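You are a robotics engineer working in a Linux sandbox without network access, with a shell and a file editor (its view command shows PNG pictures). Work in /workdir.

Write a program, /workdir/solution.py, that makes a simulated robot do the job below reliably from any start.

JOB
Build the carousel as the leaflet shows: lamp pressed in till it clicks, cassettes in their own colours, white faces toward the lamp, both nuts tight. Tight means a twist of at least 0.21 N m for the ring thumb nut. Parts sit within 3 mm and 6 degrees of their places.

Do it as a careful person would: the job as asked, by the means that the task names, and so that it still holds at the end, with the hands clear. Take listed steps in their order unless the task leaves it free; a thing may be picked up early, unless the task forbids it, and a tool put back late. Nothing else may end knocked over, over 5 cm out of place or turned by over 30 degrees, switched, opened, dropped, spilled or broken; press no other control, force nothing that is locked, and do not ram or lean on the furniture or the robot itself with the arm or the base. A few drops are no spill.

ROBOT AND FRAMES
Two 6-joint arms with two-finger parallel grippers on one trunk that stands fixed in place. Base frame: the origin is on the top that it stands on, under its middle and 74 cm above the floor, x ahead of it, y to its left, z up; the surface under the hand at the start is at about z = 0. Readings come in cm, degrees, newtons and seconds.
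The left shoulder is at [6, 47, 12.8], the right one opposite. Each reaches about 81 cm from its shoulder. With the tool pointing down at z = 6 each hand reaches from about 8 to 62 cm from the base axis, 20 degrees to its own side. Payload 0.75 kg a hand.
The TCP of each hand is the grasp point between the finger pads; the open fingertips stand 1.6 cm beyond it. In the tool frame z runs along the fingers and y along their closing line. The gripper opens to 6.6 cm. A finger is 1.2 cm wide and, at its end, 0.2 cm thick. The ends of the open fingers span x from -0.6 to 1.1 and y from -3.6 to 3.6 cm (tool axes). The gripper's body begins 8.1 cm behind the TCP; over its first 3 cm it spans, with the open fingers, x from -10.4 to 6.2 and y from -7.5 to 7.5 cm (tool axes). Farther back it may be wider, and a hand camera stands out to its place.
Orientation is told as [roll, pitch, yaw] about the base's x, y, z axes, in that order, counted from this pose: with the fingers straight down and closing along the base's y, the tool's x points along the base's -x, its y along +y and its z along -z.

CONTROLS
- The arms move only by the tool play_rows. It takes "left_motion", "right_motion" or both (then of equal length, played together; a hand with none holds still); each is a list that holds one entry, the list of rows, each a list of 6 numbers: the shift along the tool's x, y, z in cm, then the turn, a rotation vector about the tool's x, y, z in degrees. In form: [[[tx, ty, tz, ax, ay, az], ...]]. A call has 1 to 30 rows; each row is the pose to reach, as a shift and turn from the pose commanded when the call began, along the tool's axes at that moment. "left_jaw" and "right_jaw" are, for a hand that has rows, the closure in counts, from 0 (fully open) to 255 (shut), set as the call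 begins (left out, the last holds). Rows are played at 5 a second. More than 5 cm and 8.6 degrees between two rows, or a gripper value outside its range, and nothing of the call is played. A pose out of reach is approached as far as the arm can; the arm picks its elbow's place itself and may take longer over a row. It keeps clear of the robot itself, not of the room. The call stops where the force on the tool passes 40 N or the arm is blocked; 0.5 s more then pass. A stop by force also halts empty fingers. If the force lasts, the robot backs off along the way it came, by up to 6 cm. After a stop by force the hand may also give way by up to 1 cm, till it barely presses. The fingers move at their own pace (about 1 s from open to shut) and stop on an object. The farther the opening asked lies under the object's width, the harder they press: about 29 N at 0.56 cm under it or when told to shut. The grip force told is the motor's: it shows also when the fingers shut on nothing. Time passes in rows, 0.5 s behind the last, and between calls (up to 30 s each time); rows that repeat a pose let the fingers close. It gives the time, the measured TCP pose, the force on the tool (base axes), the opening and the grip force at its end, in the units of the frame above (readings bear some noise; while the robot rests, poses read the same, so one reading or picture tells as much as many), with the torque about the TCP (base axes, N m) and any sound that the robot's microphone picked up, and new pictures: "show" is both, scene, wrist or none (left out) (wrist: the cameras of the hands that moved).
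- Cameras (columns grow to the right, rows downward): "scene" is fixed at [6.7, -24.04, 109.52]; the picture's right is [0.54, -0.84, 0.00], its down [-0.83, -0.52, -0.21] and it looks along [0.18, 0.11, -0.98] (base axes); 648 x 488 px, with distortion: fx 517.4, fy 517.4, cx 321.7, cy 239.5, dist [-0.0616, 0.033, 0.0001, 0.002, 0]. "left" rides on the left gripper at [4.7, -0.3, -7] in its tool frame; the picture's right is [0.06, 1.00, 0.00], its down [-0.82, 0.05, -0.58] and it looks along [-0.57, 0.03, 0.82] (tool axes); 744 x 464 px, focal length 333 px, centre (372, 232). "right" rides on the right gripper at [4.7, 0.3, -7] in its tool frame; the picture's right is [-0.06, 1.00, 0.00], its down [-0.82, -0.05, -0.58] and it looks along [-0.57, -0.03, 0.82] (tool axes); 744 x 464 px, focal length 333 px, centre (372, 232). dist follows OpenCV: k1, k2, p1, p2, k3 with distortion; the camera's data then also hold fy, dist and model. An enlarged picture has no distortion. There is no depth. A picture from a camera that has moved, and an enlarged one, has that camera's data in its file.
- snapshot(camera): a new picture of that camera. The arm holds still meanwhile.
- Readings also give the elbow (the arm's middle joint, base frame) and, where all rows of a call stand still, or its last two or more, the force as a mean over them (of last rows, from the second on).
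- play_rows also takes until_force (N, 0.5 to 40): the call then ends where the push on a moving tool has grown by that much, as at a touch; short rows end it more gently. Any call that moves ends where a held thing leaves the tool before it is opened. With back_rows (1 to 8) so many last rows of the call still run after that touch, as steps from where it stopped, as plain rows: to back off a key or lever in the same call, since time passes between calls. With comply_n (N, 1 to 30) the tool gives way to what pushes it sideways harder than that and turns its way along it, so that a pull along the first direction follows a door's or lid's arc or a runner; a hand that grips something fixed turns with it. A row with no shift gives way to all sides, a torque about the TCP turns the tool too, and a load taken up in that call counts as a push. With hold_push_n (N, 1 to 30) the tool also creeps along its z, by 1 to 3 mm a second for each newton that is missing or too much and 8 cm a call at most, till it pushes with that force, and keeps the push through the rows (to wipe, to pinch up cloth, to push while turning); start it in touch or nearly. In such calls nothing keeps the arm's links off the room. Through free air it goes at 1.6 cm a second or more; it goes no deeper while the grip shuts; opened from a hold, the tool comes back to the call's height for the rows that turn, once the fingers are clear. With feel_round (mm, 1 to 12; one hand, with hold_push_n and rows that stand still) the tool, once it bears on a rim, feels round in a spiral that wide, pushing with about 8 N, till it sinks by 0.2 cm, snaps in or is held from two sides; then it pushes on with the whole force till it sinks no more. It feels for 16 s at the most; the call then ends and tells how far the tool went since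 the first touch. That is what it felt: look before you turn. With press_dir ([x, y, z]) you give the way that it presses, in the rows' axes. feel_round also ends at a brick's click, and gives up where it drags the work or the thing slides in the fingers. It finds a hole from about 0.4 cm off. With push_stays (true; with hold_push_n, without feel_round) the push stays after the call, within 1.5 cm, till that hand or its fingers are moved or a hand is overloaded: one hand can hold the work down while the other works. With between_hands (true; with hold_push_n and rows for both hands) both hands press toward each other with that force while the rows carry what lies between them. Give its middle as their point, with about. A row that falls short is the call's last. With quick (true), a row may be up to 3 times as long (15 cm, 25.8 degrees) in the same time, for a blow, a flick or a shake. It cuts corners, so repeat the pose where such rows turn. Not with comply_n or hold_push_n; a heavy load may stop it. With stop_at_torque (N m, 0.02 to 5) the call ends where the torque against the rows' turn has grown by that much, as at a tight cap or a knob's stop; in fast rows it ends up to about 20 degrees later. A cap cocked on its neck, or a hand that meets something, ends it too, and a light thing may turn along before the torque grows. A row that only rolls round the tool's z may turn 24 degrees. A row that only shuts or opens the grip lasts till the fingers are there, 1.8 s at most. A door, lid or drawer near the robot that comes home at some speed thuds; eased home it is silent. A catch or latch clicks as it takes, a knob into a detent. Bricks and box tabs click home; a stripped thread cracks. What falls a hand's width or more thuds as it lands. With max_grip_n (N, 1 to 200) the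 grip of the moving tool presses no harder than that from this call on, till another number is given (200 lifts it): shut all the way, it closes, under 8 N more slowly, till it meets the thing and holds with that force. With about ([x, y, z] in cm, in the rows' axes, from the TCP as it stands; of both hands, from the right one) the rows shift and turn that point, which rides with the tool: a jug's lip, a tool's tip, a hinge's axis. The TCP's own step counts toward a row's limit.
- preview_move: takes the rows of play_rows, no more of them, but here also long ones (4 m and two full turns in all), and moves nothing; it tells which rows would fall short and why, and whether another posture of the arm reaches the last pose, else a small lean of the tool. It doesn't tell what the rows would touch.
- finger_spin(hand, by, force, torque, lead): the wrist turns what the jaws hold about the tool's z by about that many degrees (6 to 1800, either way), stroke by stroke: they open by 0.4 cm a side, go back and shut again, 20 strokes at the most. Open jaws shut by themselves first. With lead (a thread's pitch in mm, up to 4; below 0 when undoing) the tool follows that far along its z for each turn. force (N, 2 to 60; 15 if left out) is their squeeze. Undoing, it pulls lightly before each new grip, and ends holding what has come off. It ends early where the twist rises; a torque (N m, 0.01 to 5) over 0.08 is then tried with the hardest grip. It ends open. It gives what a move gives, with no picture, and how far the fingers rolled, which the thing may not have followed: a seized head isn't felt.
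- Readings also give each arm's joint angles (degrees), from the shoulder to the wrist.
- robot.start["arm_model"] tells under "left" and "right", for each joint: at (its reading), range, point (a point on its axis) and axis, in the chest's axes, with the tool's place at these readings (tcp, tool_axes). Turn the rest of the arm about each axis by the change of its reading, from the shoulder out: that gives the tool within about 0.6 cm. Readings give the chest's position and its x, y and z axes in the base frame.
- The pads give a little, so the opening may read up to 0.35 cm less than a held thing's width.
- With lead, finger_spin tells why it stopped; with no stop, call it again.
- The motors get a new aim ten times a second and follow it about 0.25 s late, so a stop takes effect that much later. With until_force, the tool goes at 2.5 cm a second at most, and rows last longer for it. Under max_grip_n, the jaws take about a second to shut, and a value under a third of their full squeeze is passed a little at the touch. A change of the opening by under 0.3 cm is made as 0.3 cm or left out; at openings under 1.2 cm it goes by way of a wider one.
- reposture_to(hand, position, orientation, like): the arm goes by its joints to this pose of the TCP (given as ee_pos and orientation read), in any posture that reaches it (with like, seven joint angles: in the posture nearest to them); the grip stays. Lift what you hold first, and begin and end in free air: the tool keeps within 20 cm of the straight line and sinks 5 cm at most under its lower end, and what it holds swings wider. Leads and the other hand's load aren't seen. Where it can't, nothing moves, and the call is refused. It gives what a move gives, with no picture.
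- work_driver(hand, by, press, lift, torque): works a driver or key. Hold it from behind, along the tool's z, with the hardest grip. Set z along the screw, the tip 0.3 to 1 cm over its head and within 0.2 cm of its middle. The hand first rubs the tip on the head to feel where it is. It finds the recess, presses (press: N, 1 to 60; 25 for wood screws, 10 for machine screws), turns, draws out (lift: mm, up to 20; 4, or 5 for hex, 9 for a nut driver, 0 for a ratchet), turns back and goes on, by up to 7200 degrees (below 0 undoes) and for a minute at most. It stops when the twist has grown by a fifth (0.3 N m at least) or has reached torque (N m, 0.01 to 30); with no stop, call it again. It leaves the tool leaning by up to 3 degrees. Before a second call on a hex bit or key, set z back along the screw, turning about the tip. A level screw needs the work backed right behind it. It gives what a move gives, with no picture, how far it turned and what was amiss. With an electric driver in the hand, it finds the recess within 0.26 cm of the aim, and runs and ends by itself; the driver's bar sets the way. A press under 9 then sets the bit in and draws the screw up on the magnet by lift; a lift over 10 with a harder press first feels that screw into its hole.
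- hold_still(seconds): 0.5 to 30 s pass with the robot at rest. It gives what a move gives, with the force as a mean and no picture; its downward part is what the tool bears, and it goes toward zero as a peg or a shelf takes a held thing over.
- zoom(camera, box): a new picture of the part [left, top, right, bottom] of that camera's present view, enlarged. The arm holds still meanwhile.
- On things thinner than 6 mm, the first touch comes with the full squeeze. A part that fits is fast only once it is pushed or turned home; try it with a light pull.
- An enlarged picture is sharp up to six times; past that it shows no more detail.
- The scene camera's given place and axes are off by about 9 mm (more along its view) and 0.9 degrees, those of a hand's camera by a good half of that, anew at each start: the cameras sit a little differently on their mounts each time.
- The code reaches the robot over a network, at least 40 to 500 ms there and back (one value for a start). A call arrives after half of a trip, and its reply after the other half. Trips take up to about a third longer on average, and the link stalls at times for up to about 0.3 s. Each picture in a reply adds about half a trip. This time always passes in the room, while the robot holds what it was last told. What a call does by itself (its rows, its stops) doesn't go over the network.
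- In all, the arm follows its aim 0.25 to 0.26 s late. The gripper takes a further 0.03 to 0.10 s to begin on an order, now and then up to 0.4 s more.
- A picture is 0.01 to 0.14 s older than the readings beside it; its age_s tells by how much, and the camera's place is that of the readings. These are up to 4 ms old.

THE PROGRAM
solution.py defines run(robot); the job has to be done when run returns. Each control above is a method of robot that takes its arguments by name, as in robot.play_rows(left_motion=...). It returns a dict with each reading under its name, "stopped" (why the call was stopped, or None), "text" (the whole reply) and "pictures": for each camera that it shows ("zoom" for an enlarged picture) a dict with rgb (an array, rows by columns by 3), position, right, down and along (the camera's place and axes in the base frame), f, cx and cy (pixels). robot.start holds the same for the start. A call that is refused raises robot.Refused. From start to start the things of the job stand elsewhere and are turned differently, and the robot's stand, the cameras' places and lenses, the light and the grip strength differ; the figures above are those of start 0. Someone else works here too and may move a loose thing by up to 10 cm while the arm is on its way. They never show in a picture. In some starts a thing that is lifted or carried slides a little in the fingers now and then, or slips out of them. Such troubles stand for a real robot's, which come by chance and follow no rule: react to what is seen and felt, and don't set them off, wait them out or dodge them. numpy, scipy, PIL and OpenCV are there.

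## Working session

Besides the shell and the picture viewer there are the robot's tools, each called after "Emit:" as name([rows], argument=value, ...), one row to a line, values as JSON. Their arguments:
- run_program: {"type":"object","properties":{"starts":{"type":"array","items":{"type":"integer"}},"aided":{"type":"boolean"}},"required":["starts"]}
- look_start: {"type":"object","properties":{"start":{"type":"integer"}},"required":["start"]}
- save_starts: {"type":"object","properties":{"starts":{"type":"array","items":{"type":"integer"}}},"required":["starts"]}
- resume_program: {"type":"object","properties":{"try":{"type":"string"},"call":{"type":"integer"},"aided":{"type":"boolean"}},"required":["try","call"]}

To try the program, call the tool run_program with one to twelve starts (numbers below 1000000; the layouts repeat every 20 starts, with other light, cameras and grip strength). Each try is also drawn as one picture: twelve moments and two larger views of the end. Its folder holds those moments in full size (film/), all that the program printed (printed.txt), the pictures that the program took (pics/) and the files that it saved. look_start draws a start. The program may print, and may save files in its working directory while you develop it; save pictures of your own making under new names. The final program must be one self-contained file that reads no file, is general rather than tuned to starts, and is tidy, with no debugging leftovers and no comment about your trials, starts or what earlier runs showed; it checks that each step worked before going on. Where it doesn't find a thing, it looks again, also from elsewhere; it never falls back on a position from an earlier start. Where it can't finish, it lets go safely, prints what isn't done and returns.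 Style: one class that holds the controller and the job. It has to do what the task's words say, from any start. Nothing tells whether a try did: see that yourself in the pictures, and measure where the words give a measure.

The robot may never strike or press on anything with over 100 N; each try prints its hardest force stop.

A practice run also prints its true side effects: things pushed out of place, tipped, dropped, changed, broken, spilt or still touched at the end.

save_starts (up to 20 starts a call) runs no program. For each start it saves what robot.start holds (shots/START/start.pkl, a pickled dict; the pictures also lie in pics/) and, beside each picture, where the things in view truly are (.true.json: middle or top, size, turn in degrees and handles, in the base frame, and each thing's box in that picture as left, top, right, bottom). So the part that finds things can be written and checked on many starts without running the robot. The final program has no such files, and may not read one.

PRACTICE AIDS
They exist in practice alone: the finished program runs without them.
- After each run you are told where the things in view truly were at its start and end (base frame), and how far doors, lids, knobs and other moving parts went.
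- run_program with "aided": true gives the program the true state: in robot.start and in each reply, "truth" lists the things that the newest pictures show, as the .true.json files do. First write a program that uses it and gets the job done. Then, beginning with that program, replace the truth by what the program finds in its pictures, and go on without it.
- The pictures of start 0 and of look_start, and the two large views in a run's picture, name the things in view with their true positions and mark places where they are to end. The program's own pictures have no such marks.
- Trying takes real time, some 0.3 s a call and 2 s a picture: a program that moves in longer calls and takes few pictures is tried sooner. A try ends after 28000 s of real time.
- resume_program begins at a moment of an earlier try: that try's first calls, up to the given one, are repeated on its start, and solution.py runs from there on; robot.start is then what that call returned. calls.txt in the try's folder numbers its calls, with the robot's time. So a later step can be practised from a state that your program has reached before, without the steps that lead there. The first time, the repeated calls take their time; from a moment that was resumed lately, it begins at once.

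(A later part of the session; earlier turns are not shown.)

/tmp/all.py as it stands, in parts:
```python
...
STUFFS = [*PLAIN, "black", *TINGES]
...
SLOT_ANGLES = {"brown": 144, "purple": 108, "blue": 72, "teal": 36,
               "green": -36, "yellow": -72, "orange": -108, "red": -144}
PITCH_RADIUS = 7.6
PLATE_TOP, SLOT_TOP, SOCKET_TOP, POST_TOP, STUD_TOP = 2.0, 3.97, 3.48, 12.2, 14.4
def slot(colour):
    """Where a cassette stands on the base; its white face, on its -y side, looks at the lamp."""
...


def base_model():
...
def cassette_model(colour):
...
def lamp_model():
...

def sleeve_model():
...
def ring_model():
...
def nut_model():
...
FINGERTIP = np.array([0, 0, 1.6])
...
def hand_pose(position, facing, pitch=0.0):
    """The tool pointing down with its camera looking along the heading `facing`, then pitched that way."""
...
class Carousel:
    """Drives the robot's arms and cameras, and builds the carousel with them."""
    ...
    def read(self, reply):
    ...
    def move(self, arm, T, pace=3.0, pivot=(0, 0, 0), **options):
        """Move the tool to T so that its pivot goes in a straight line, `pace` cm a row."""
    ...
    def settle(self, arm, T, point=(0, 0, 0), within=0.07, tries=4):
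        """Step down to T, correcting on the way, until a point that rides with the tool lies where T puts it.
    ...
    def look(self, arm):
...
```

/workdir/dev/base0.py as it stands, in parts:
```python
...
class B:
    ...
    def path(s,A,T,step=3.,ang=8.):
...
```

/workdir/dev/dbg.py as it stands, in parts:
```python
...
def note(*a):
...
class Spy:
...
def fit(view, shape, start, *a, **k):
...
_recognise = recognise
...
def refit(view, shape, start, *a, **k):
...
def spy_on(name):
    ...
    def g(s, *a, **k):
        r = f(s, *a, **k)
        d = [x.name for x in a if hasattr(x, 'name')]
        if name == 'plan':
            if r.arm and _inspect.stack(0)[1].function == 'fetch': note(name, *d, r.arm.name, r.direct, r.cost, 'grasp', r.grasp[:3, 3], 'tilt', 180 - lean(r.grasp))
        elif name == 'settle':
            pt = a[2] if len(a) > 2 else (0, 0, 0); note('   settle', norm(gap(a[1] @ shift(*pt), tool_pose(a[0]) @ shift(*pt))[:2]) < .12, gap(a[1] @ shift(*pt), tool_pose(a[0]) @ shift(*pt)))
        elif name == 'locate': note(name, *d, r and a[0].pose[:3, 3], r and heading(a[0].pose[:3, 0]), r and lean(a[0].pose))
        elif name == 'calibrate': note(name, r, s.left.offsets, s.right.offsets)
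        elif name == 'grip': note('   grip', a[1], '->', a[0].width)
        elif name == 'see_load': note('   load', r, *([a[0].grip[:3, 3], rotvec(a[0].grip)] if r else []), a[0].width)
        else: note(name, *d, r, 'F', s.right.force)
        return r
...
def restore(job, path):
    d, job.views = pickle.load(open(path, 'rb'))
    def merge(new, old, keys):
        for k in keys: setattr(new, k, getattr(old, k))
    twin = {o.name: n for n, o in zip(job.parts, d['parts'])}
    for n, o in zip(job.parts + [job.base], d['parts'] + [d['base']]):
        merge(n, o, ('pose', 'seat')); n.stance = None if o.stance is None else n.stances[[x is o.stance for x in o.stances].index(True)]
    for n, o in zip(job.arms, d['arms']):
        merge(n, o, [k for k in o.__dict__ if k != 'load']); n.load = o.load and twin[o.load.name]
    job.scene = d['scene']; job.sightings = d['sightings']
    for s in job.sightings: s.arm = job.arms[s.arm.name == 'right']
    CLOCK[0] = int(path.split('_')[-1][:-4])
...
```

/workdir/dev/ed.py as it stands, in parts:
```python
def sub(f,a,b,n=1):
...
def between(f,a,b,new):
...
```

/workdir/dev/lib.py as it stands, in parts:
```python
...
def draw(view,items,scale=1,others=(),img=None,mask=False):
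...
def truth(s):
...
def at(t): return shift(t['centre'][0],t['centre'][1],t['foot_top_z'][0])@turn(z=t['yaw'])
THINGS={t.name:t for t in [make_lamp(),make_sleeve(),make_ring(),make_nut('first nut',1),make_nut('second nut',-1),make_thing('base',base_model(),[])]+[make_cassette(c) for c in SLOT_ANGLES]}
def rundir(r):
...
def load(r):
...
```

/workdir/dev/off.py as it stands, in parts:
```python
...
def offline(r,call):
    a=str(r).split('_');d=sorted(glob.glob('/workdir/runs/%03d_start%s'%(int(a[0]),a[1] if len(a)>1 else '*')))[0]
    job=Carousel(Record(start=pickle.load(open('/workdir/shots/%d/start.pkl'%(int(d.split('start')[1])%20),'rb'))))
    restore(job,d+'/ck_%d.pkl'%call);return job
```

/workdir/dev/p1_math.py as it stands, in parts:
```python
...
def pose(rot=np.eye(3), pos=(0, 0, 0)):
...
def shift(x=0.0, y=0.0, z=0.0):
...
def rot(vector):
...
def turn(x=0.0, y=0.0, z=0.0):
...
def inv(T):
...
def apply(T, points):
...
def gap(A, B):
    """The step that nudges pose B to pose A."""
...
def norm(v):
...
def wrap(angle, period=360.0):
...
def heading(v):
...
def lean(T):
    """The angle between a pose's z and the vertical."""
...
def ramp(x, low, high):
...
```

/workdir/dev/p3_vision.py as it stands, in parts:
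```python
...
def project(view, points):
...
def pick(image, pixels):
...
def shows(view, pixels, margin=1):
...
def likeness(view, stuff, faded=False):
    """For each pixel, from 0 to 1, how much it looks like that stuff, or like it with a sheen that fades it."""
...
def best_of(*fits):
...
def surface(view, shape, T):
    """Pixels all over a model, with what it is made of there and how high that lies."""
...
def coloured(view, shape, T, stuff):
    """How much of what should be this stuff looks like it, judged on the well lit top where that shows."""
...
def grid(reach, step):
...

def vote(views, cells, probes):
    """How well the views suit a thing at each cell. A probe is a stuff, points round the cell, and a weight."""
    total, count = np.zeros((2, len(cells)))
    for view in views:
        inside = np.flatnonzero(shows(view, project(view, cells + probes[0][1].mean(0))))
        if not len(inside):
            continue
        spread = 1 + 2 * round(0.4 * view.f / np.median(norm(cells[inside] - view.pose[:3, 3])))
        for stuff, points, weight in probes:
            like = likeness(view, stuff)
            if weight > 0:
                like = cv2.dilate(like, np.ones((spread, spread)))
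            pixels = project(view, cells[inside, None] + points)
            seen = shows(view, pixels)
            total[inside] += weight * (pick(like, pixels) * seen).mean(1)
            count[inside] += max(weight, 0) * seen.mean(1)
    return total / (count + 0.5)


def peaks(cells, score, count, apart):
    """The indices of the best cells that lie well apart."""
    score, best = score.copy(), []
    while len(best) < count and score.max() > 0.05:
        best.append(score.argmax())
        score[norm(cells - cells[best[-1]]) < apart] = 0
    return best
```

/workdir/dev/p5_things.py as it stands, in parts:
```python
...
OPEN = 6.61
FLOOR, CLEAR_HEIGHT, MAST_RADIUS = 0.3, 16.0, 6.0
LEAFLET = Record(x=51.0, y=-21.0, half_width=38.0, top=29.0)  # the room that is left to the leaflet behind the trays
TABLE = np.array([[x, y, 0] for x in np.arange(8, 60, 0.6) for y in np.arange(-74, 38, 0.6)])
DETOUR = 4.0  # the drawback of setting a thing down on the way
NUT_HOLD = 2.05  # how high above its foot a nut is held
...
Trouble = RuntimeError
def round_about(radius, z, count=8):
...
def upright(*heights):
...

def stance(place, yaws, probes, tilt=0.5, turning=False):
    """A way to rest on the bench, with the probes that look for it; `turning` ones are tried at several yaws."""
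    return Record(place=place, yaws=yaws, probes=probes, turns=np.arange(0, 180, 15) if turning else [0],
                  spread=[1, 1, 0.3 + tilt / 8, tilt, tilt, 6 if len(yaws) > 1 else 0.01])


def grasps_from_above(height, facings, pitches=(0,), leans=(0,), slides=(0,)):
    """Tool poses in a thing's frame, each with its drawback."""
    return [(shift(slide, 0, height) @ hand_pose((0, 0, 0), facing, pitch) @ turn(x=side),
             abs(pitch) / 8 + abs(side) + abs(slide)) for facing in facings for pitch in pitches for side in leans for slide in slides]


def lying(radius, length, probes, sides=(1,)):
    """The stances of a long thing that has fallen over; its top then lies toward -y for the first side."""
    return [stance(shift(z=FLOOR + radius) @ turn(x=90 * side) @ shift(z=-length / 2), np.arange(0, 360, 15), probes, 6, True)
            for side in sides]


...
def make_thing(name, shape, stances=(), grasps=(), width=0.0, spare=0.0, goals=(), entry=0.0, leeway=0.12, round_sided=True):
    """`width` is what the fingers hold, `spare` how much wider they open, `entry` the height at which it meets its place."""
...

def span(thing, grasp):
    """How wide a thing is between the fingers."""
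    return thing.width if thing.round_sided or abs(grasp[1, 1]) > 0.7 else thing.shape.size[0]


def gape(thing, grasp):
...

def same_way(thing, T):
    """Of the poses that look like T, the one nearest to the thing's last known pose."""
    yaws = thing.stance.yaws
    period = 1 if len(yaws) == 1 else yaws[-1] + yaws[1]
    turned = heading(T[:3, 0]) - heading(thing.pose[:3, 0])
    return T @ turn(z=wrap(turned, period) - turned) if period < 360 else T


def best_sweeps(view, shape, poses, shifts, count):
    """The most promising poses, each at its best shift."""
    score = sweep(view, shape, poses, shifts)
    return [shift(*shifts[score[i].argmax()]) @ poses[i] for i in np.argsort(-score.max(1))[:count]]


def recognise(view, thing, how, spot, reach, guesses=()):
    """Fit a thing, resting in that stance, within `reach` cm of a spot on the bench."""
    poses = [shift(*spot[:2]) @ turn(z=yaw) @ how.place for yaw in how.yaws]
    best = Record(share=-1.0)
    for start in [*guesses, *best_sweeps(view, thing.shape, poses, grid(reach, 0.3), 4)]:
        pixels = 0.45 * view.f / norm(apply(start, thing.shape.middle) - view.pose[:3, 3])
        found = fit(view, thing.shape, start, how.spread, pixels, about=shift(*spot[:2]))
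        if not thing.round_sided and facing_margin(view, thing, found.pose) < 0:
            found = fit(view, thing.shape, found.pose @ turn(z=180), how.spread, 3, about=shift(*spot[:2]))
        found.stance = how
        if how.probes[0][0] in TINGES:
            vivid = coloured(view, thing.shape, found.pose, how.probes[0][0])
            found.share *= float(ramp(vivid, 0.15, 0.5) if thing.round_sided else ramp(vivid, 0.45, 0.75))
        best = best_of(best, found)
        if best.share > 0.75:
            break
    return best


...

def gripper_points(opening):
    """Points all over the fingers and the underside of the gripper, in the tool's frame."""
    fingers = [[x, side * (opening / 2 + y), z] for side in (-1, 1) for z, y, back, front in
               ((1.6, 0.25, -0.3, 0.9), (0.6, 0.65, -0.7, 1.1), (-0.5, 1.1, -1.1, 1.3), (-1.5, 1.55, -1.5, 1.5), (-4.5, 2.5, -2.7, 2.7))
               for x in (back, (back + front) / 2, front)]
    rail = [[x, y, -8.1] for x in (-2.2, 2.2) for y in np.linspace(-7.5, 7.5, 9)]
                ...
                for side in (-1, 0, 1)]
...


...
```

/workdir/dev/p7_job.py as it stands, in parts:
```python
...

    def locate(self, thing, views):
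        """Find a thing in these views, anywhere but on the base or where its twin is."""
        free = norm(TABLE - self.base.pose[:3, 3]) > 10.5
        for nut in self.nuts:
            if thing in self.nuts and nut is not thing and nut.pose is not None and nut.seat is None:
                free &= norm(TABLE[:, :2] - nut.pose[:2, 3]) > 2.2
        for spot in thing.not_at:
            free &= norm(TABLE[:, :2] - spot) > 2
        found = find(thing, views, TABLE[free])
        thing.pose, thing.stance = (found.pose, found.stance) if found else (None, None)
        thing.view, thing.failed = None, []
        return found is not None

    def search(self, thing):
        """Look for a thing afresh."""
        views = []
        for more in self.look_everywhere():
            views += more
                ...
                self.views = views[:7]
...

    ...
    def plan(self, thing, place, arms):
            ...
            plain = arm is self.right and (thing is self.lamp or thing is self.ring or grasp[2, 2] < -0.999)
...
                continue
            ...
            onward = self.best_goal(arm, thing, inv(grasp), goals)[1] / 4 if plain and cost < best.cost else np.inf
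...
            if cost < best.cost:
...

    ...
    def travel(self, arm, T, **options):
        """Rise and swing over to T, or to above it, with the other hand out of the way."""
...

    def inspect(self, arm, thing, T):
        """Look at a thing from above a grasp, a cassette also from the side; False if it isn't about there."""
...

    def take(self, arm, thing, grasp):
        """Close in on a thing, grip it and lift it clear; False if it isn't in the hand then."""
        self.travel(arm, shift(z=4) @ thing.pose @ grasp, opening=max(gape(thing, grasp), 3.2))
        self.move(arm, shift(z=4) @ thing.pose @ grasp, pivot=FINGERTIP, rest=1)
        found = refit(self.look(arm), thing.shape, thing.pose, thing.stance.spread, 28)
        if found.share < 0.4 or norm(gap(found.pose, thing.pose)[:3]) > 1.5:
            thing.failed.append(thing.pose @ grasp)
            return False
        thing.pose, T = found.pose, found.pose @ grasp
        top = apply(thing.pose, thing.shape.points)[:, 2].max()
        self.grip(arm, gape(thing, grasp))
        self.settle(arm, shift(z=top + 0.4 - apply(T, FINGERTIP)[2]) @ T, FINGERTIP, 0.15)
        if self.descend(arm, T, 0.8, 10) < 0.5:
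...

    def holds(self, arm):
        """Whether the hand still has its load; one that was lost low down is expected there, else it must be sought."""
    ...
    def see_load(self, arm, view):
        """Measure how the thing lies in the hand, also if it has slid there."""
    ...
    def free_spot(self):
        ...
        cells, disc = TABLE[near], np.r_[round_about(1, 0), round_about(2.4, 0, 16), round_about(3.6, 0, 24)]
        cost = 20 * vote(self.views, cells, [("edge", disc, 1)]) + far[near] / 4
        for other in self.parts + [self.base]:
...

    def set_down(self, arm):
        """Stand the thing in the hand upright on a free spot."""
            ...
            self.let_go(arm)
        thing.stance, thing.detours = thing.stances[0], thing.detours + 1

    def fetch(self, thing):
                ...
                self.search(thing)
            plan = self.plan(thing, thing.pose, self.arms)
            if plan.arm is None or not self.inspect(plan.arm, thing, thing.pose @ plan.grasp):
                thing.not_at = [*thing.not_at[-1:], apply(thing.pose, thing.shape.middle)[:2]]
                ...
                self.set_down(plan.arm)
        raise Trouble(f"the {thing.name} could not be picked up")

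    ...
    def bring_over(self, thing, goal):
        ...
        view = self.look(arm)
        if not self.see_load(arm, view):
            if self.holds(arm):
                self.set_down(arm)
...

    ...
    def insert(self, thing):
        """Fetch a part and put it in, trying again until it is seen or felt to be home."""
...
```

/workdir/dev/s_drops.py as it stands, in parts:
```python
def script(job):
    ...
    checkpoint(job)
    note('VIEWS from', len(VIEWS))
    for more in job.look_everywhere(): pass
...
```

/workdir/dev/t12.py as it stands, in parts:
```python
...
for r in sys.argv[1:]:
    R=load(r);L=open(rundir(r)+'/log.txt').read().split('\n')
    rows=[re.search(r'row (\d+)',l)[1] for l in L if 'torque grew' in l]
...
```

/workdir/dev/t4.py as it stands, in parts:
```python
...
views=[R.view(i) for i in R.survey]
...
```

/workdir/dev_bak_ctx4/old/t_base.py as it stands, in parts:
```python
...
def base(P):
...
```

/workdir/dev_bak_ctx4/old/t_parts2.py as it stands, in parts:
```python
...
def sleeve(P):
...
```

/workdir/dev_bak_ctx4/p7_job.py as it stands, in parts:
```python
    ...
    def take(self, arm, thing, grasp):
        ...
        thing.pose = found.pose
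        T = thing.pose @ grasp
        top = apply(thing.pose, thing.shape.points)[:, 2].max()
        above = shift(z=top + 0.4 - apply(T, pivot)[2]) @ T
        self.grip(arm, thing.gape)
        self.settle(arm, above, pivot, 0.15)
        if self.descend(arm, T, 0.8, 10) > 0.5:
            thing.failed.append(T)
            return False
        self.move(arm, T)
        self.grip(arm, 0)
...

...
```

View /workdir/v/a.jpg

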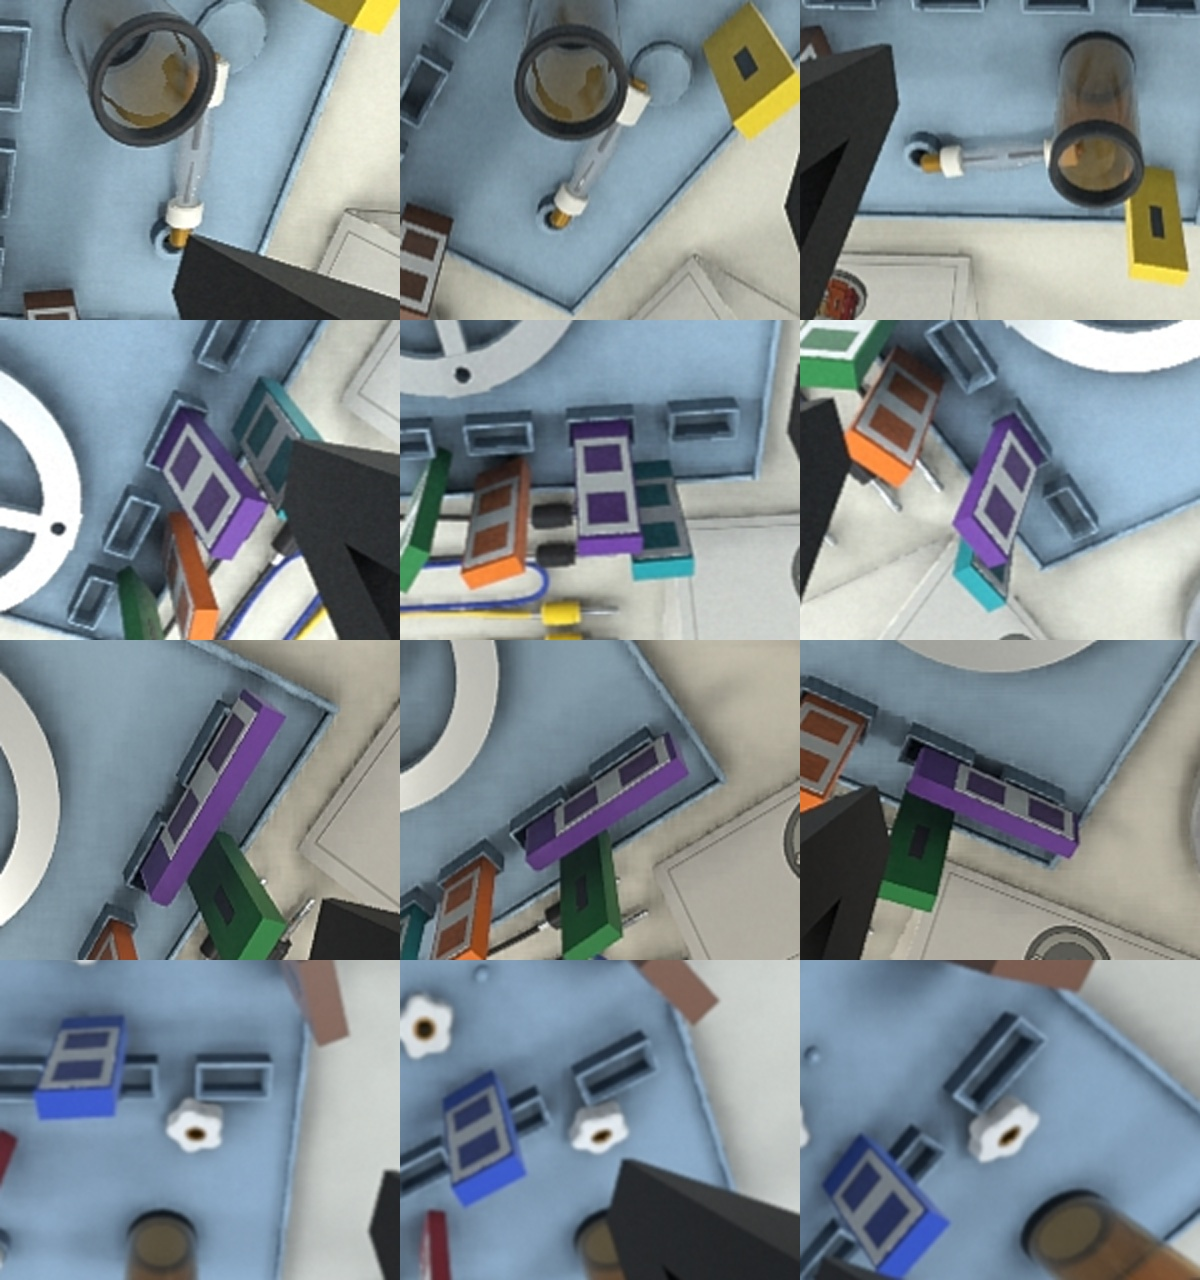

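```bash
cd /workdir; cp -r dev dev_bak_ctx5a; cat > /tmp/e.py <<'EOF'
import sys;sys.path.insert(0,'/workdir/dev')
from ed import *
import os;os.chdir('/workdir/dev')
between('p3_vision.py','def vote(','def peaks','''def vote(views, cells, probes, turns=np.eye(3)[None]):
    """How well the views suit a thing at each cell, for each turn. A probe is a stuff, points round the cell, a weight."""
    total, count = np.zeros((2, len(turns), len(cells)))
    for view in views:
        inside = np.flatnonzero(shows(view, project(view, cells + [0, 0, probes[0][1][0, 2]])))
        if not len(inside):
            continue
        spread = 1 + 2 * round(0.4 * view.f / np.median(norm(cells[inside] - view.pose[:3, 3])))
        for stuff, points, weight in probes:
            like = likeness(view, stuff)
            if weight > 0:
                like = cv2.dilate(like, np.ones((spread, spread)))
            for k, turned in enumerate(turns):
                pixels = project(view, cells[inside, None] + points @ turned.T)
                seen = shows(view, pixels)
                total[k, inside] += weight * (pick(like, pixels) * seen).mean(1)
                count[k, inside] += max(weight, 0) * seen.mean(1)
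    return total / (count + 0.5)


''')
between('p5_things.py','def stance(','def grasps_from_above','')
between('p5_things.py','def lying(','def span(','''def make_thing(name, shape, **facts):
    """A part of the carousel: what is known of its kind, and what has been learnt about this one."""
    kind = dict(
        colour=None,  # the stuff by which it is told from others
        probes=(),  # what the pictures should show, and not show, round its axis
        floor=FLOOR,  # the height of its foot when it stands on the bench
        yaws=(0,),  # the turns about its axis that look different
        wobble=0.5,  # how far it may lean when it stands
        round_sided=True,
        grasps=(),  # tool poses in its frame, each with its drawback
        waists=(),  # where along its axis it is held when it has tumbled
        width=0.0, spare=0.0,  # what the fingers hold, and how much wider they open
        goals=(), entry=0.0, leeway=0.12,  # its places on the base, the height at which it meets them, how exactly
        detours=0)  # how reluctantly it is set down on the way
    learnt = dict(pose=None, tumbled=False, seat=None, view=None, failed=[], not_at=[])
    return Record(name=name, shape=shape, **{**kind, **facts}, **learnt)


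def make_cassette(colour):
    probes = [(colour, upright(9.7), 1), (colour, upright(1.5, 3.7, 5.7, 7.5), 0.8), (colour, round_about(2.9, 9.7), -1)]
    return make_thing(colour + " cassette", cassette_model(colour), colour=colour, probes=probes, yaws=range(0, 360, 15),
                      grasps=grasps_from_above(9.2, (0, 180), (0, -12, 12, -24, 24), (0, -4, 4), (0, -0.6, 0.6)),
                      waists=(8, 6.5, 5), width=1.2, spare=1.3, round_sided=False, goals=[slot(colour)], entry=SLOT_TOP)


def make_lamp():
    probes = [("brass", upright(10), 1), ("white", upright(8.7, 1.9), 0.5), ("brass", round_about(1.3, 9.6), -1),
              ("brass", upright(0.7), 0.3)]
    return make_thing("lamp", lamp_model(), colour="brass", probes=probes, floor=0.6,
                      grasps=grasps_from_above(9.6, range(0, 360, 15), range(0, 41, 4)), waists=(9,), width=1.85, spare=1.75,
                      goals=[turn(z=yaw) @ shift(z=2.2) for yaw in range(0, 360, 15)], entry=SOCKET_TOP, detours=2)


def make_sleeve():
    probes = [("black", round_about(2.15, 10.9), 1), ("amber", upright(3.2, 5.2, 7.2), 0.8),
              ("black", round_about(3.2, 10.7), -0.7)]
    return make_thing("filter sleeve", sleeve_model(), probes=probes,
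                      grasps=grasps_from_above(11, range(0, 360, 15), range(0, 31, 6)), waists=(10.2,), width=4.6, spare=1.6,
                      goals=[turn(z=yaw) @ shift(z=PLATE_TOP) for yaw in range(0, 360, 15)], entry=2.77)


def make_ring():
    probes = [("edge", round_about(radius, z, 16), 1) for radius, z in ((8.7, 0.8), (6.58, 0.8), (2.8, 2.4))]
    probes += [("edge", round_about(7.65, 0.8, 16), -1.5), ("edge", round_about(4.7, 0.8), -0.5)]
    return make_thing("top ring", ring_model(), probes=probes, floor=0.9, yaws=range(0, 180, 10), wobble=5,
                      grasps=grasps_from_above(2.65, (90, 270), (0, -10, 10)), width=5.7, spare=1.0,
                      goals=[turn(z=yaw) @ shift(z=POST_TOP) for yaw in (0, 180)], entry=STUD_TOP, leeway=0.06)


def make_nut(name, side):
    probes = [("brass", upright(1.7), 1), ("white", round_about(1.0, 1.7), 0.5), ("brass", round_about(1.1, 1.7), -1.5)]
    goals = [shift(PITCH_RADIUS * side, 0, POST_TOP + 0.96) @ turn(z=yaw) for yaw in range(0, 360, 15)]
    return make_thing(name, nut_model(), colour="brass", probes=probes, yaws=range(0, 72, 12),
                      grasps=grasps_from_above(NUT_HOLD, range(0, 360, 18), (0, 10, 20, 30)), waists=(1.1,), width=2.95,
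                      spare=1.3, goals=goals, entry=STUD_TOP, leeway=0.06)


def grasps_for(thing, place):
    """The grasps for a thing at a place. One that has tumbled is taken at a slant that helps to stand it up."""
    floor, upward = apply(place, thing.shape.points)[:, 2].min(), heading(place[2])
    if lean(place) < 12 or not thing.waists:
        return thing.grasps
    grasps = [(grasp, cost + lean(place) / 8) for grasp, cost in thing.grasps if lean(place) < 40 and floor < grasp[2, 3] - 5]
    for waist in thing.waists:
        for slant in np.unique(np.maximum(0, lean(place) - np.array([42, 32, 20, 0]))):
            for facing, pitch in ((upward + 180, slant), (upward, -slant)):
                facing = facing if thing.round_sided else 90 * round(facing / 90)
                T = place @ hand_pose((0, 0, waist), facing, pitch) @ shift(-0.3, 0, -0.8)
                T[2, 3] += max(0, floor + 0.3 - apply(T, FINGERTIP + [[-0.3, 0, 0], [0.9, 0, 0]])[:, 2].min())
                grasps.append((inv(place) @ T, max(slant, lean(place) - slant) / 10 + (thing.waists[0] - waist) / 5))
    return grasps


''')
between('p5_things.py','def same_way(','def best_sweeps','''def spread_of(thing, tumbled):
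    """How far a thing may shift and turn from where it is thought to rest."""
    tilt = 6 if tumbled else thing.wobble
    return [1, 1, 0.3 + tilt / 8, tilt, tilt, 6]


def same_way(thing, T):
    """Of the poses that look like T, the one nearest to the thing's last known pose."""
    period = 1 if len(thing.yaws) == 1 else thing.yaws[-1] + thing.yaws[1]
    turned = heading((inv(thing.pose) @ T)[:3, 0])
    return T @ turn(z=wrap(turned, period) - turned)


''')
between('p5_things.py','def recognise(','def gripper_points','''def recognise(view, thing, place, tumbled, reach, guesses=()):
    """Fit a thing, turned any way about its axis, within `reach` cm of a place."""
    best, spread, middle = Record(share=-1.0), spread_of(thing, tumbled), shift(*thing.shape.middle)
    about = shift(*(place @ middle if tumbled else place)[:3, 3])
    pixels = (0.8 if tumbled else 0.45) * view.f / norm((place @ middle)[:3, 3] - view.pose[:3, 3])
    turned = [place @ turn(z=yaw) for yaw in thing.yaws]
    for start in [*guesses, *best_sweeps(view, thing.shape, turned, grid(reach, 0.3), 4)]:
        found = fit(view, thing.shape, start, spread, pixels, about=about)
        if not thing.round_sided and facing_margin(view, thing, found.pose) < 0:
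            found = fit(view, thing.shape, found.pose @ turn(z=180), spread, 3, about=about)
        if not thing.round_sided and lean(found.pose) > 45:
            other_end = found.pose @ middle @ turn(y=180) @ inv(middle)
            found = best_of(found, fit(view, thing.shape, other_end, spread, 3, about=about))
        if thing.colour:
            vivid = coloured(view, thing.shape, found.pose, thing.colour)
            found.share *= float(ramp(vivid, 0.15, 0.5) if thing.round_sided else ramp(vivid, 0.45, 0.75))
        best = best_of(best, found)
        if best.share > 0.75:
            break
    best.tumbled = tumbled
    return best


def facing_margin(view, thing, T):
    """By how much the view favours a cassette's white face being where T has it, not on the other side."""
    white, votes = likeness(view, "white") * (1 - likeness(view, thing.colour)), []
    for sign, yaw in ((1, 0), (-1, 180)):
        pixels, made_of, _ = surface(view, thing.shape, T @ turn(z=yaw))
        votes += list(sign * (2 * pick(white, pixels[made_of == STUFFS.index("white")]) - 1))
    return float(sum(votes) / (len(votes) + 15))


def standing_places(thing, views, cells):
    """Where a thing most likely stands, of the cells."""
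    cells = cells + [0, 0, thing.floor]
    return [shift(*cell) for cell in cells[peaks(cells, vote(views, cells, thing.probes)[0], 4, 2.5)]]


def tumbled_places(thing, views, cells):
    """Where a thing most likely rests over the cells in any other way: first its top is sought, then its axis."""
    if not thing.waists:
        return []
    stuff, top = thing.probes[0][0], thing.probes[0][1].mean(0)
    tops = np.concatenate([cells + [0, 0, z] for z in np.arange(0.9, top[2] + 2.5, 0.6)])
    tops = tops[np.argsort(-vote(views, tops, [(stuff, upright(0), 1)])[0])[:600]]
    turns = np.array([rot((0, 0, way)) @ rot((0, tilt, 0)) for tilt in range(10, 111, 10)
                      for way in np.arange(0, 360, 10 / np.sin(np.radians(tilt)))])
    score = vote(views, tops, [(stuff, points - top, weight) for stuff, points, weight in thing.probes], turns)
    score[tops[:, 2] < top[2] * turns[:, 2, 2:] - 0.5] = 0
    return [pose(turns[score[:, i].argmax()], tops[i]) @ shift(*-top) for i in peaks(tops, score.max(0), 6, 2)]


def find(thing, views, cells):
    """The best fit of a thing on any of the cells, or None; spots where it wasn't found before count less."""
    best, best_support = None, 0.15
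    for tumbled, places in ((False, standing_places), (True, tumbled_places)):
        for place in places(thing, views, cells):
            box = apply(place, thing.shape.points[::7])
            worth = [shows(view, project(view, box)).mean() ** 3 * view.f / norm(box[0] - view.pose[:3, 3]) for view in views]
            fits = [recognise(views[i], thing, place, tumbled, 1.2) for i in np.argsort(worth)[::-1][:3] if worth[i] > 1]
            support = sum(max(0, found.share - 0.3) for found in fits)
            support /= 2 ** sum(norm(box.mean(0) - spot) < 2.5 for spot in thing.not_at)
            if support > best_support:
                best, best_support = best_of(*fits), support
            if best_support > (0.9 if tumbled else 0.6):
                return best
    return best


def find_base(view, shape, cells):
    """The base's fit at one of the cells, found by the colours of its slots."""
    probes = [(colour, apply(slot(colour), [[-1.2, 0, 1.2], [1.2, 0, 1.2]]), 1 / 8) for colour in SLOT_ANGLES]
    yaws = np.arange(0, 360, 10)
    scores = vote([view], cells, probes, [rot((0, 0, yaw)) for yaw in yaws])
    best = Record(pose=None, share=0.0)
    for index in peaks(cells, scores.max(0), 3, 4):
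        near = [shift(*cells[index]) @ turn(z=yaws[scores[:, index].argmax()] + more) for more in (-8, -4, 0, 4, 8)]
        best = best_of(best, fit(view, shape, best_sweeps(view, shape, near, grid(1.5, 0.3), 1)[0], [2, 2, 2, 4, 4, 6], 14))
        if best.share > 0.5:
            break
    return best


''')
f='p7_job.py'
between(f,'    def locate(','    def search(','''    def locate(self, thing, views):
        """Find a thing in these views, on the bench or on the carousel, but not where its twin is."""
        cells = TABLE.copy()
        on_base = norm(cells - self.base.pose[:3, 3]) < 10.5
        cells[on_base, 2] = PLATE_TOP
        if self.sleeve.seat is not None:
            cells = np.r_[cells, TABLE[on_base] + [0, 0, POST_TOP + 0.3]]
        for nut in self.nuts:
            if thing in self.nuts and nut is not thing and nut.pose is not None:
                cells = cells[norm(cells[:, :2] - nut.pose[:2, 3]) > 2.2]
        found = find(thing, views, cells)
        thing.pose, thing.tumbled = (found.pose, found.tumbled) if found else (None, False)
        thing.view, thing.failed = None, []
        return found is not None

''')
sub(f,'''            if bound + detour * (not plain) >= best.cost - 0.1 or (thing is self.lamp and not plain):''','''            if bound + detour * (not plain) >= best.cost - 0.1:''')
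sub(f,'''            direct = onward < (20 if thing is self.lamp else detour + 2)
            cost += onward if direct or thing is self.lamp else detour + 2 * plain''','''            direct = onward < detour + 2
            cost += onward if direct else detour + 2 * plain''')
between(f,'    def inspect(','    def take(','''    def inspect(self, thing):
        """Look at a thing from above its grasp, a cassette also from the side; the arm that did, None if it isn't there."""
        for aside in (0,) if thing.round_sided else (7, -7, 10):
            plan = self.plan(thing, thing.pose, self.arms)
            if plan.arm is None:
                break
            arm, T = plan.arm, thing.pose @ plan.grasp
            toward = np.sign(T[:3, 1] @ (arm.shoulder - T[:3, 3]))
            self.travel(arm, T @ shift(0.5, aside * toward, -12), opening=OPEN, rest=1)
            view = self.look(arm)
            found = recognise(view, thing, thing.pose, thing.tumbled, 2.1, [thing.pose])
            if found.share > 0.3:
                thing.pose, thing.view = same_way(thing, found.pose), view
                if thing.round_sided or facing_margin(view, thing, thing.pose) > 0.3:
                    return arm
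        return None

''')
sub(f,'''        self.travel(arm, shift(z=4) @ thing.pose @ grasp, opening=max(gape(thing, grasp), 3.2))
        self.move(arm, shift(z=4) @ thing.pose @ grasp, pivot=FINGERTIP, rest=1)
        found = refit(self.look(arm), thing.shape, thing.pose, thing.stance.spread, 28)
        if found.share < 0.4 or norm(gap(found.pose, thing.pose)[:3]) > 1.5:
            thing.failed.append(thing.pose @ grasp)
            return False
''','''        T = thing.pose @ grasp
        up = [0, 0, 1] - T[2, 1] * T[:3, 1]
        self.travel(arm, shift(*4 * up) @ T, opening=max(gape(thing, grasp), 3.2))
        self.move(arm, shift(*4 * up) @ T, pivot=FINGERTIP, rest=1)
        found = refit(self.look(arm), thing.shape, thing.pose, spread_of(thing, thing.tumbled), 28)
        if found.share < 0.4 or norm(gap(found.pose @ grasp, T)[:3]) > 1.5:
            thing.failed.append(T)
            return False
''')
sub(f,'self.settle(arm, shift(z=top + 0.4 - apply(T, FINGERTIP)[2]) @ T, FINGERTIP, 0.15)','self.settle(arm, shift(*up * min(top + 0.4 - apply(T, FINGERTIP)[2], 4)) @ T, FINGERTIP, 0.15)')
sub(f,'20 * vote(self.views, cells, [("edge", disc, 1)])','20 * vote(self.views, cells, [("edge", disc, 1)])[0]')
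sub(f,'thing.stance, thing.detours = thing.stances[0], thing.detours + 1','thing.tumbled, thing.detours = False, thing.detours + 1')
between(f,'            plan = self.plan(thing, thing.pose, self.arms)\n            if plan.arm is None or not','        raise Trouble(f"the {thing.name} could not be picked','''            arm = self.inspect(thing)
            if arm is None:
                thing.not_at.append(apply(thing.pose, thing.shape.middle))
                thing.pose = None
                continue
            plan = self.plan(thing, thing.pose, [arm])
            if plan.arm is not None and self.take(arm, thing, plan.grasp):
                if plan.direct:
                    return
                self.set_down(arm)
''')
sub(f,'''        if not self.see_load(arm, view):
            if self.holds(arm):''','''        if not self.see_load(arm, view) or (thing in self.nuts and lean(arm.grip) < 173):
            if self.holds(arm):''')
sub('dbg.py','''def recognise(view, thing, how, spot, reach, guesses=()):
    r = _recognise(view, thing, how, spot, reach, guesses)''','''def recognise(view, thing, place, tumbled, reach, guesses=()):
    r = _recognise(view, thing, place, tumbled, reach, guesses)''')
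sub('dbg.py',"""merge(n, o, ('pose', 'seat')); n.stance = None if o.stance is None else n.stances[[x is o.stance for x in o.stances].index(True)]""","""merge(n, o, ('pose', 'seat')); n.tumbled = getattr(o, 'tumbled', False)""")
sub('dbg.py',"""        else: note(name, *d, r, 'F', s.right.force)""","""        elif name == 'inspect': note(name, *d, r.name if r else False)
        else: note(name, *d, r, 'F', s.right.force)""")
sub('dbg.py',"r and lean(a[0].pose))","r and lean(a[0].pose), a[0].tumbled and 'TUMBLED' or '')")
sub('lib.py',"make_thing('base',base_model(),[])","make_thing('base',base_model())")
EOF
python3 /tmp/e.py; ./mk.sh; cat dev/t4.py; grep -n "def heading" -A8 dev/p1_math.py
```

```text
# offline survey check: t4.py run
from lib import *
import re
R=load(sys.argv[1]);st=int(rundir(sys.argv[1]).split('start')[1]);T=truth(st)
views=[R.view(i) for i in R.survey]
free=norm(TABLE-R.base[:3,3])>10.5
for n,t in THINGS.items():
    if n in('base','second nut'): continue
    t0=time.time();f=find(t,views,TABLE[free])
    key={'lamp':'arc lamp','first nut':'nut'}.get(n,n.replace(' cassette',' strip'))
    c=[x for x in T if key in x['name']]
    if f is None: print(n,None);continue
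    p=apply(f.pose,t.shape.middle);x=min(c,key=lambda x:norm(np.array(x['centre'])-p))
    print('%-16s'%n,'%.2f'%f.share,p-x['centre'],'%.0f'%wrap(heading(f.pose[:3,0])-x['yaw']),'%.1fs'%(time.time()-t0))
70:def heading(v):
71-    return float(np.degrees(np.arctan2(v[1], v[0])))
72-
73-
74-def lean(T):
75-    """The angle between a pose's z and the vertical."""
76-    return float(np.degrees(np.arccos(np.clip(T[2, 2], -1, 1))))
77-
78-
```

```bash
cd /workdir; sed -i 's/if lean(place) < 40 and floor < grasp\[2, 3\] - 5\]/if lean(place) < 40 and grasp[2, 3] > 5]/' dev/p5_things.py; cat > dev/t7.py <<'EOF'
# offline locate check: t7.py run_start [drop]  (prints only the doubtful ones unless drop)
from lib import *
for r in sys.argv[2:]:
    R=load(r);st=int(rundir(r).split('start')[1]);drop=sys.argv[1]=='drop'
    T=pickle.load(open(rundir(r)+'/truth.pkl','rb')) if drop else truth(st)
    if drop:
        first=int(open(rundir(r)+'/log.txt').read().split('VIEWS from')[1].split()[0]);views=[R.view(i) for i in range(first,first+7)]
    else: views=[R.view(i) for i in R.survey if i<30]
    job=Carousel(Record(start=pickle.load(open('/workdir/shots/%d/start.pkl'%(st%20),'rb'))));job.base.pose=R.base
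    out=[];t00=time.time()
    for t in job.parts:
        t0=time.time();ok=job.locate(t,views);n=t.name
        key={'lamp':'arc lamp','first nut':'nut','second nut':'nut'}.get(n,n.replace(' cassette',' strip'))
        c=[x for x in T if key in x['name']]
        if not ok: out.append('%s NOT FOUND %s'%(n,c and (c[0]['centre'],c[0].get('tilt'))));continue
        if not c: continue
        p=apply(t.pose,t.shape.middle);x=min(c,key=lambda x:norm(np.array(x['centre'])-p))
        e=p-x['centre']-(R.base[:3,3]-[x for x in T if 'base' in x['name']][0]['centre'])*[1,1,0]
        if t.tumbled or norm(e)>1.5 or abs(lean(t.pose)-x.get('tilt',0))>4 or x.get('tilt',0)>3:
            out.append('%s %s lean %.0f/%s yaw %.0f/%.0f %s %.1fs'%(n,e,lean(t.pose),x.get('tilt'),heading(t.pose[:3,0]),x['yaw'],'T'*t.tumbled,time.time()-t0))
    print(r,'%.0fs'%(time.time()-t00),*out,sep='\n   ' if out else ' ')
EOF
cd dev; (python3 t7.py drop 30_21 30_22 30_24 30_25 &  python3 t7.py survey 28_13 28_14 28_16 29_17 29_18 29_19 29_8; wait)
```

```text
30_21
   13s
   lamp NOT FOUND ([42.8, 5.0, 2.4], 92)
   purple cassette [ 0.97  0.23 -0.29] lean 1/10 yaw -91/-90  0.6s
   blue cassette [-0.51  0.18  1.44] lean 91/90 yaw 97/98 T 4.6s
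30_22
   7s
   top ring [-0.    0.12  0.01] lean 5/5 yaw 11/12  0.8s
30_24
   17s
   brown cassette [0.05 0.07 0.15] lean 0/0 yaw 37/39 T 7.6s
   purple cassette [ 1.39 -0.21 -1.61] lean 57/90 yaw -122/-85 T 4.6s
30_25
   10s
   second nut [ 23.07 -21.76   1.47] lean 35/22 yaw -41/58 T 3.8s
28_13 12s
28_14
   15s
   second nut [0.03 0.51 0.49] lean 4/0 yaw 86/83 T 6.6s
28_16 10s
29_17 9s
29_18
   9s
   top ring [0.05 0.11 0.06] lean 4/4 yaw 88/75  1.2s
29_19
   13s
   orange cassette [-0.39  0.17  0.32] lean 98/98 yaw 36/36 T 5.7s
29_8
   20s
   first nut [-0.03  0.16  0.55] lean 8/0 yaw 37/-104 T 6.0s
   second nut [-0.06  0.03  0.21] lean 5/0 yaw -72/-73 T 6.0s
```

```bash
cd /workdir/dev; sed -i 's/for x in np.arange(8, 60, 0.6)/for x in np.arange(8, 55, 0.6)/' p5_things.py; cat > t8.py <<'EOF'
# t8.py run thing : candidates of the tumbled search, drawn
from lib import *
r,name=sys.argv[1:3];R=load(r);first=int(open(rundir(r)+'/log.txt').read().split('VIEWS from')[1].split()[0]);views=[R.view(i) for i in range(first,first+7)]
t=[v for k,v in THINGS.items() if k.startswith(name)][0];ims=[]
for place in tumbled_places(t,views,TABLE):
    box=apply(place,t.shape.points[::7]);worth=[shows(v,project(v,box)).mean()**3*v.f/norm(box[0]-v.pose[:3,3]) for v in views]
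    ids=[i for i in np.argsort(worth)[::-1][:3] if worth[i]>1];fits=[recognise(views[i],t,place,True,1.2) for i in ids]
    print(apply(place,t.shape.middle),place[:3,2],[(int(i),round(f.share,2),round(lean(f.pose))) for i,f in zip(ids,fits)])
    for i,f in list(zip(ids,fits)):
        if len(ims)<9:
            px=project(views[i],box.mean(0))*2;ims.append(cv2.getRectSubPix(draw(views[i],[(t.shape,f.pose)],2),(400,340),tuple(map(float,px))))
ims+=[ims[0]*0]*(9-len(ims))
cv2.imwrite('/workdir/v/a.jpg',np.vstack([np.hstack(ims[i:i+3]) for i in range(0,9,3)]))
EOF
python3 t8.py 30_21 lamp; python3 t8.py 30_25 first; rm -f ../v/a.jpg; python3 t8.py 30_24 purple
```

```text
[ 48.85 -10.65   1.85] [0.97 0.17 0.17] [(6, 0.05, 81), (0, 0.25, 76), (4, 0.0, 78)]
[41.01 12.82  9.15] [-0.74 -0.21  0.64] [(5, 0.21, 48), (4, 0.19, 44), (0, 0.0, 41)]
[26.1  -6.42  6.18] [-0.27  0.9  -0.34] [(5, 0.12, 112), (0, 0.0, 114), (6, 0.43, 106)]
[45.66  8.42 11.58] [-0.09  0.93 -0.34] [(4, 0.35, 110), (0, 0.0, 108), (5, 0.03, 115)]
[44.97  8.87 12.55] [-0.2   0.96 -0.17] [(4, 0.42, 94), (0, 0.09, 90), (5, 0.15, 97)]
[59.31 -7.08  6.78] [-0.92 -0.19 -0.34] [(0, 0.42, 107), (6, 0.09, 108), (4, 0.0, 108)]
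[24.15  7.    0.64] [0.17 0.   0.98] [(5, 0.67, 15), (6, 0.57, 11), (4, 0.61, 6)]
[34.35 13.    0.64] [0.17 0.   0.98] [(5, 0.59, 16), (6, 0.31, 15), (0, 0.03, 11)]
[33.75 13.    3.04] [0.17 0.   0.98] [(5, 0.59, 16), (6, 0.28, 18), (0, 0.22, 10)]
[53.53 -8.14  0.99] [0.85 0.17 0.5 ] [(6, 0.0, 59), (4, 0.0, 62), (1, 0.0, 54)]
[ 19.6  -24.62   3.05] [-0.96 -0.22  0.17] [(5, 0.27, 83), (0, 0.62, 82), (3, 0.56, 82)]
[24.22  7.79  3.07] [-0.04 -0.34  0.94] [(6, 0.56, 8), (5, 0.55, 4), (0, 0.53, 17)]
[ 44.9  -40.89   3.88] [-0.19  0.74  0.64] [(2, 0.8, 113), (1, 0.8, 57), (3, 0.73, 53)]
[ 45.32 -40.83   4.88] [-0.02  0.98  0.17] [(2, 0.79, 90), (1, 0.79, 83), (3, 0.73, 91)]
[ 46.35 -41.67   2.15] [-0.37  0.78  0.5 ] [(2, 0.76, 85), (1, 0.75, 60), (3, 0.74, 56)]
[ 45.5  -41.39   3.49] [-0.06 -0.94  0.34] [(1, 0.84, 104), (2, 0.81, 97), (3, 0.81, 103)]
[ 44.3  -42.69   5.68] [-0.19  0.74  0.64] [(2, 0.8, 113), (1, 0.81, 57), (3, 0.46, 55)]
[ 45.34 -41.26   3.28] [-0.29 -0.71  0.64] [(1, 0.83, 120), (2, 0.77, 126), (3, 0.76, 49)]
```

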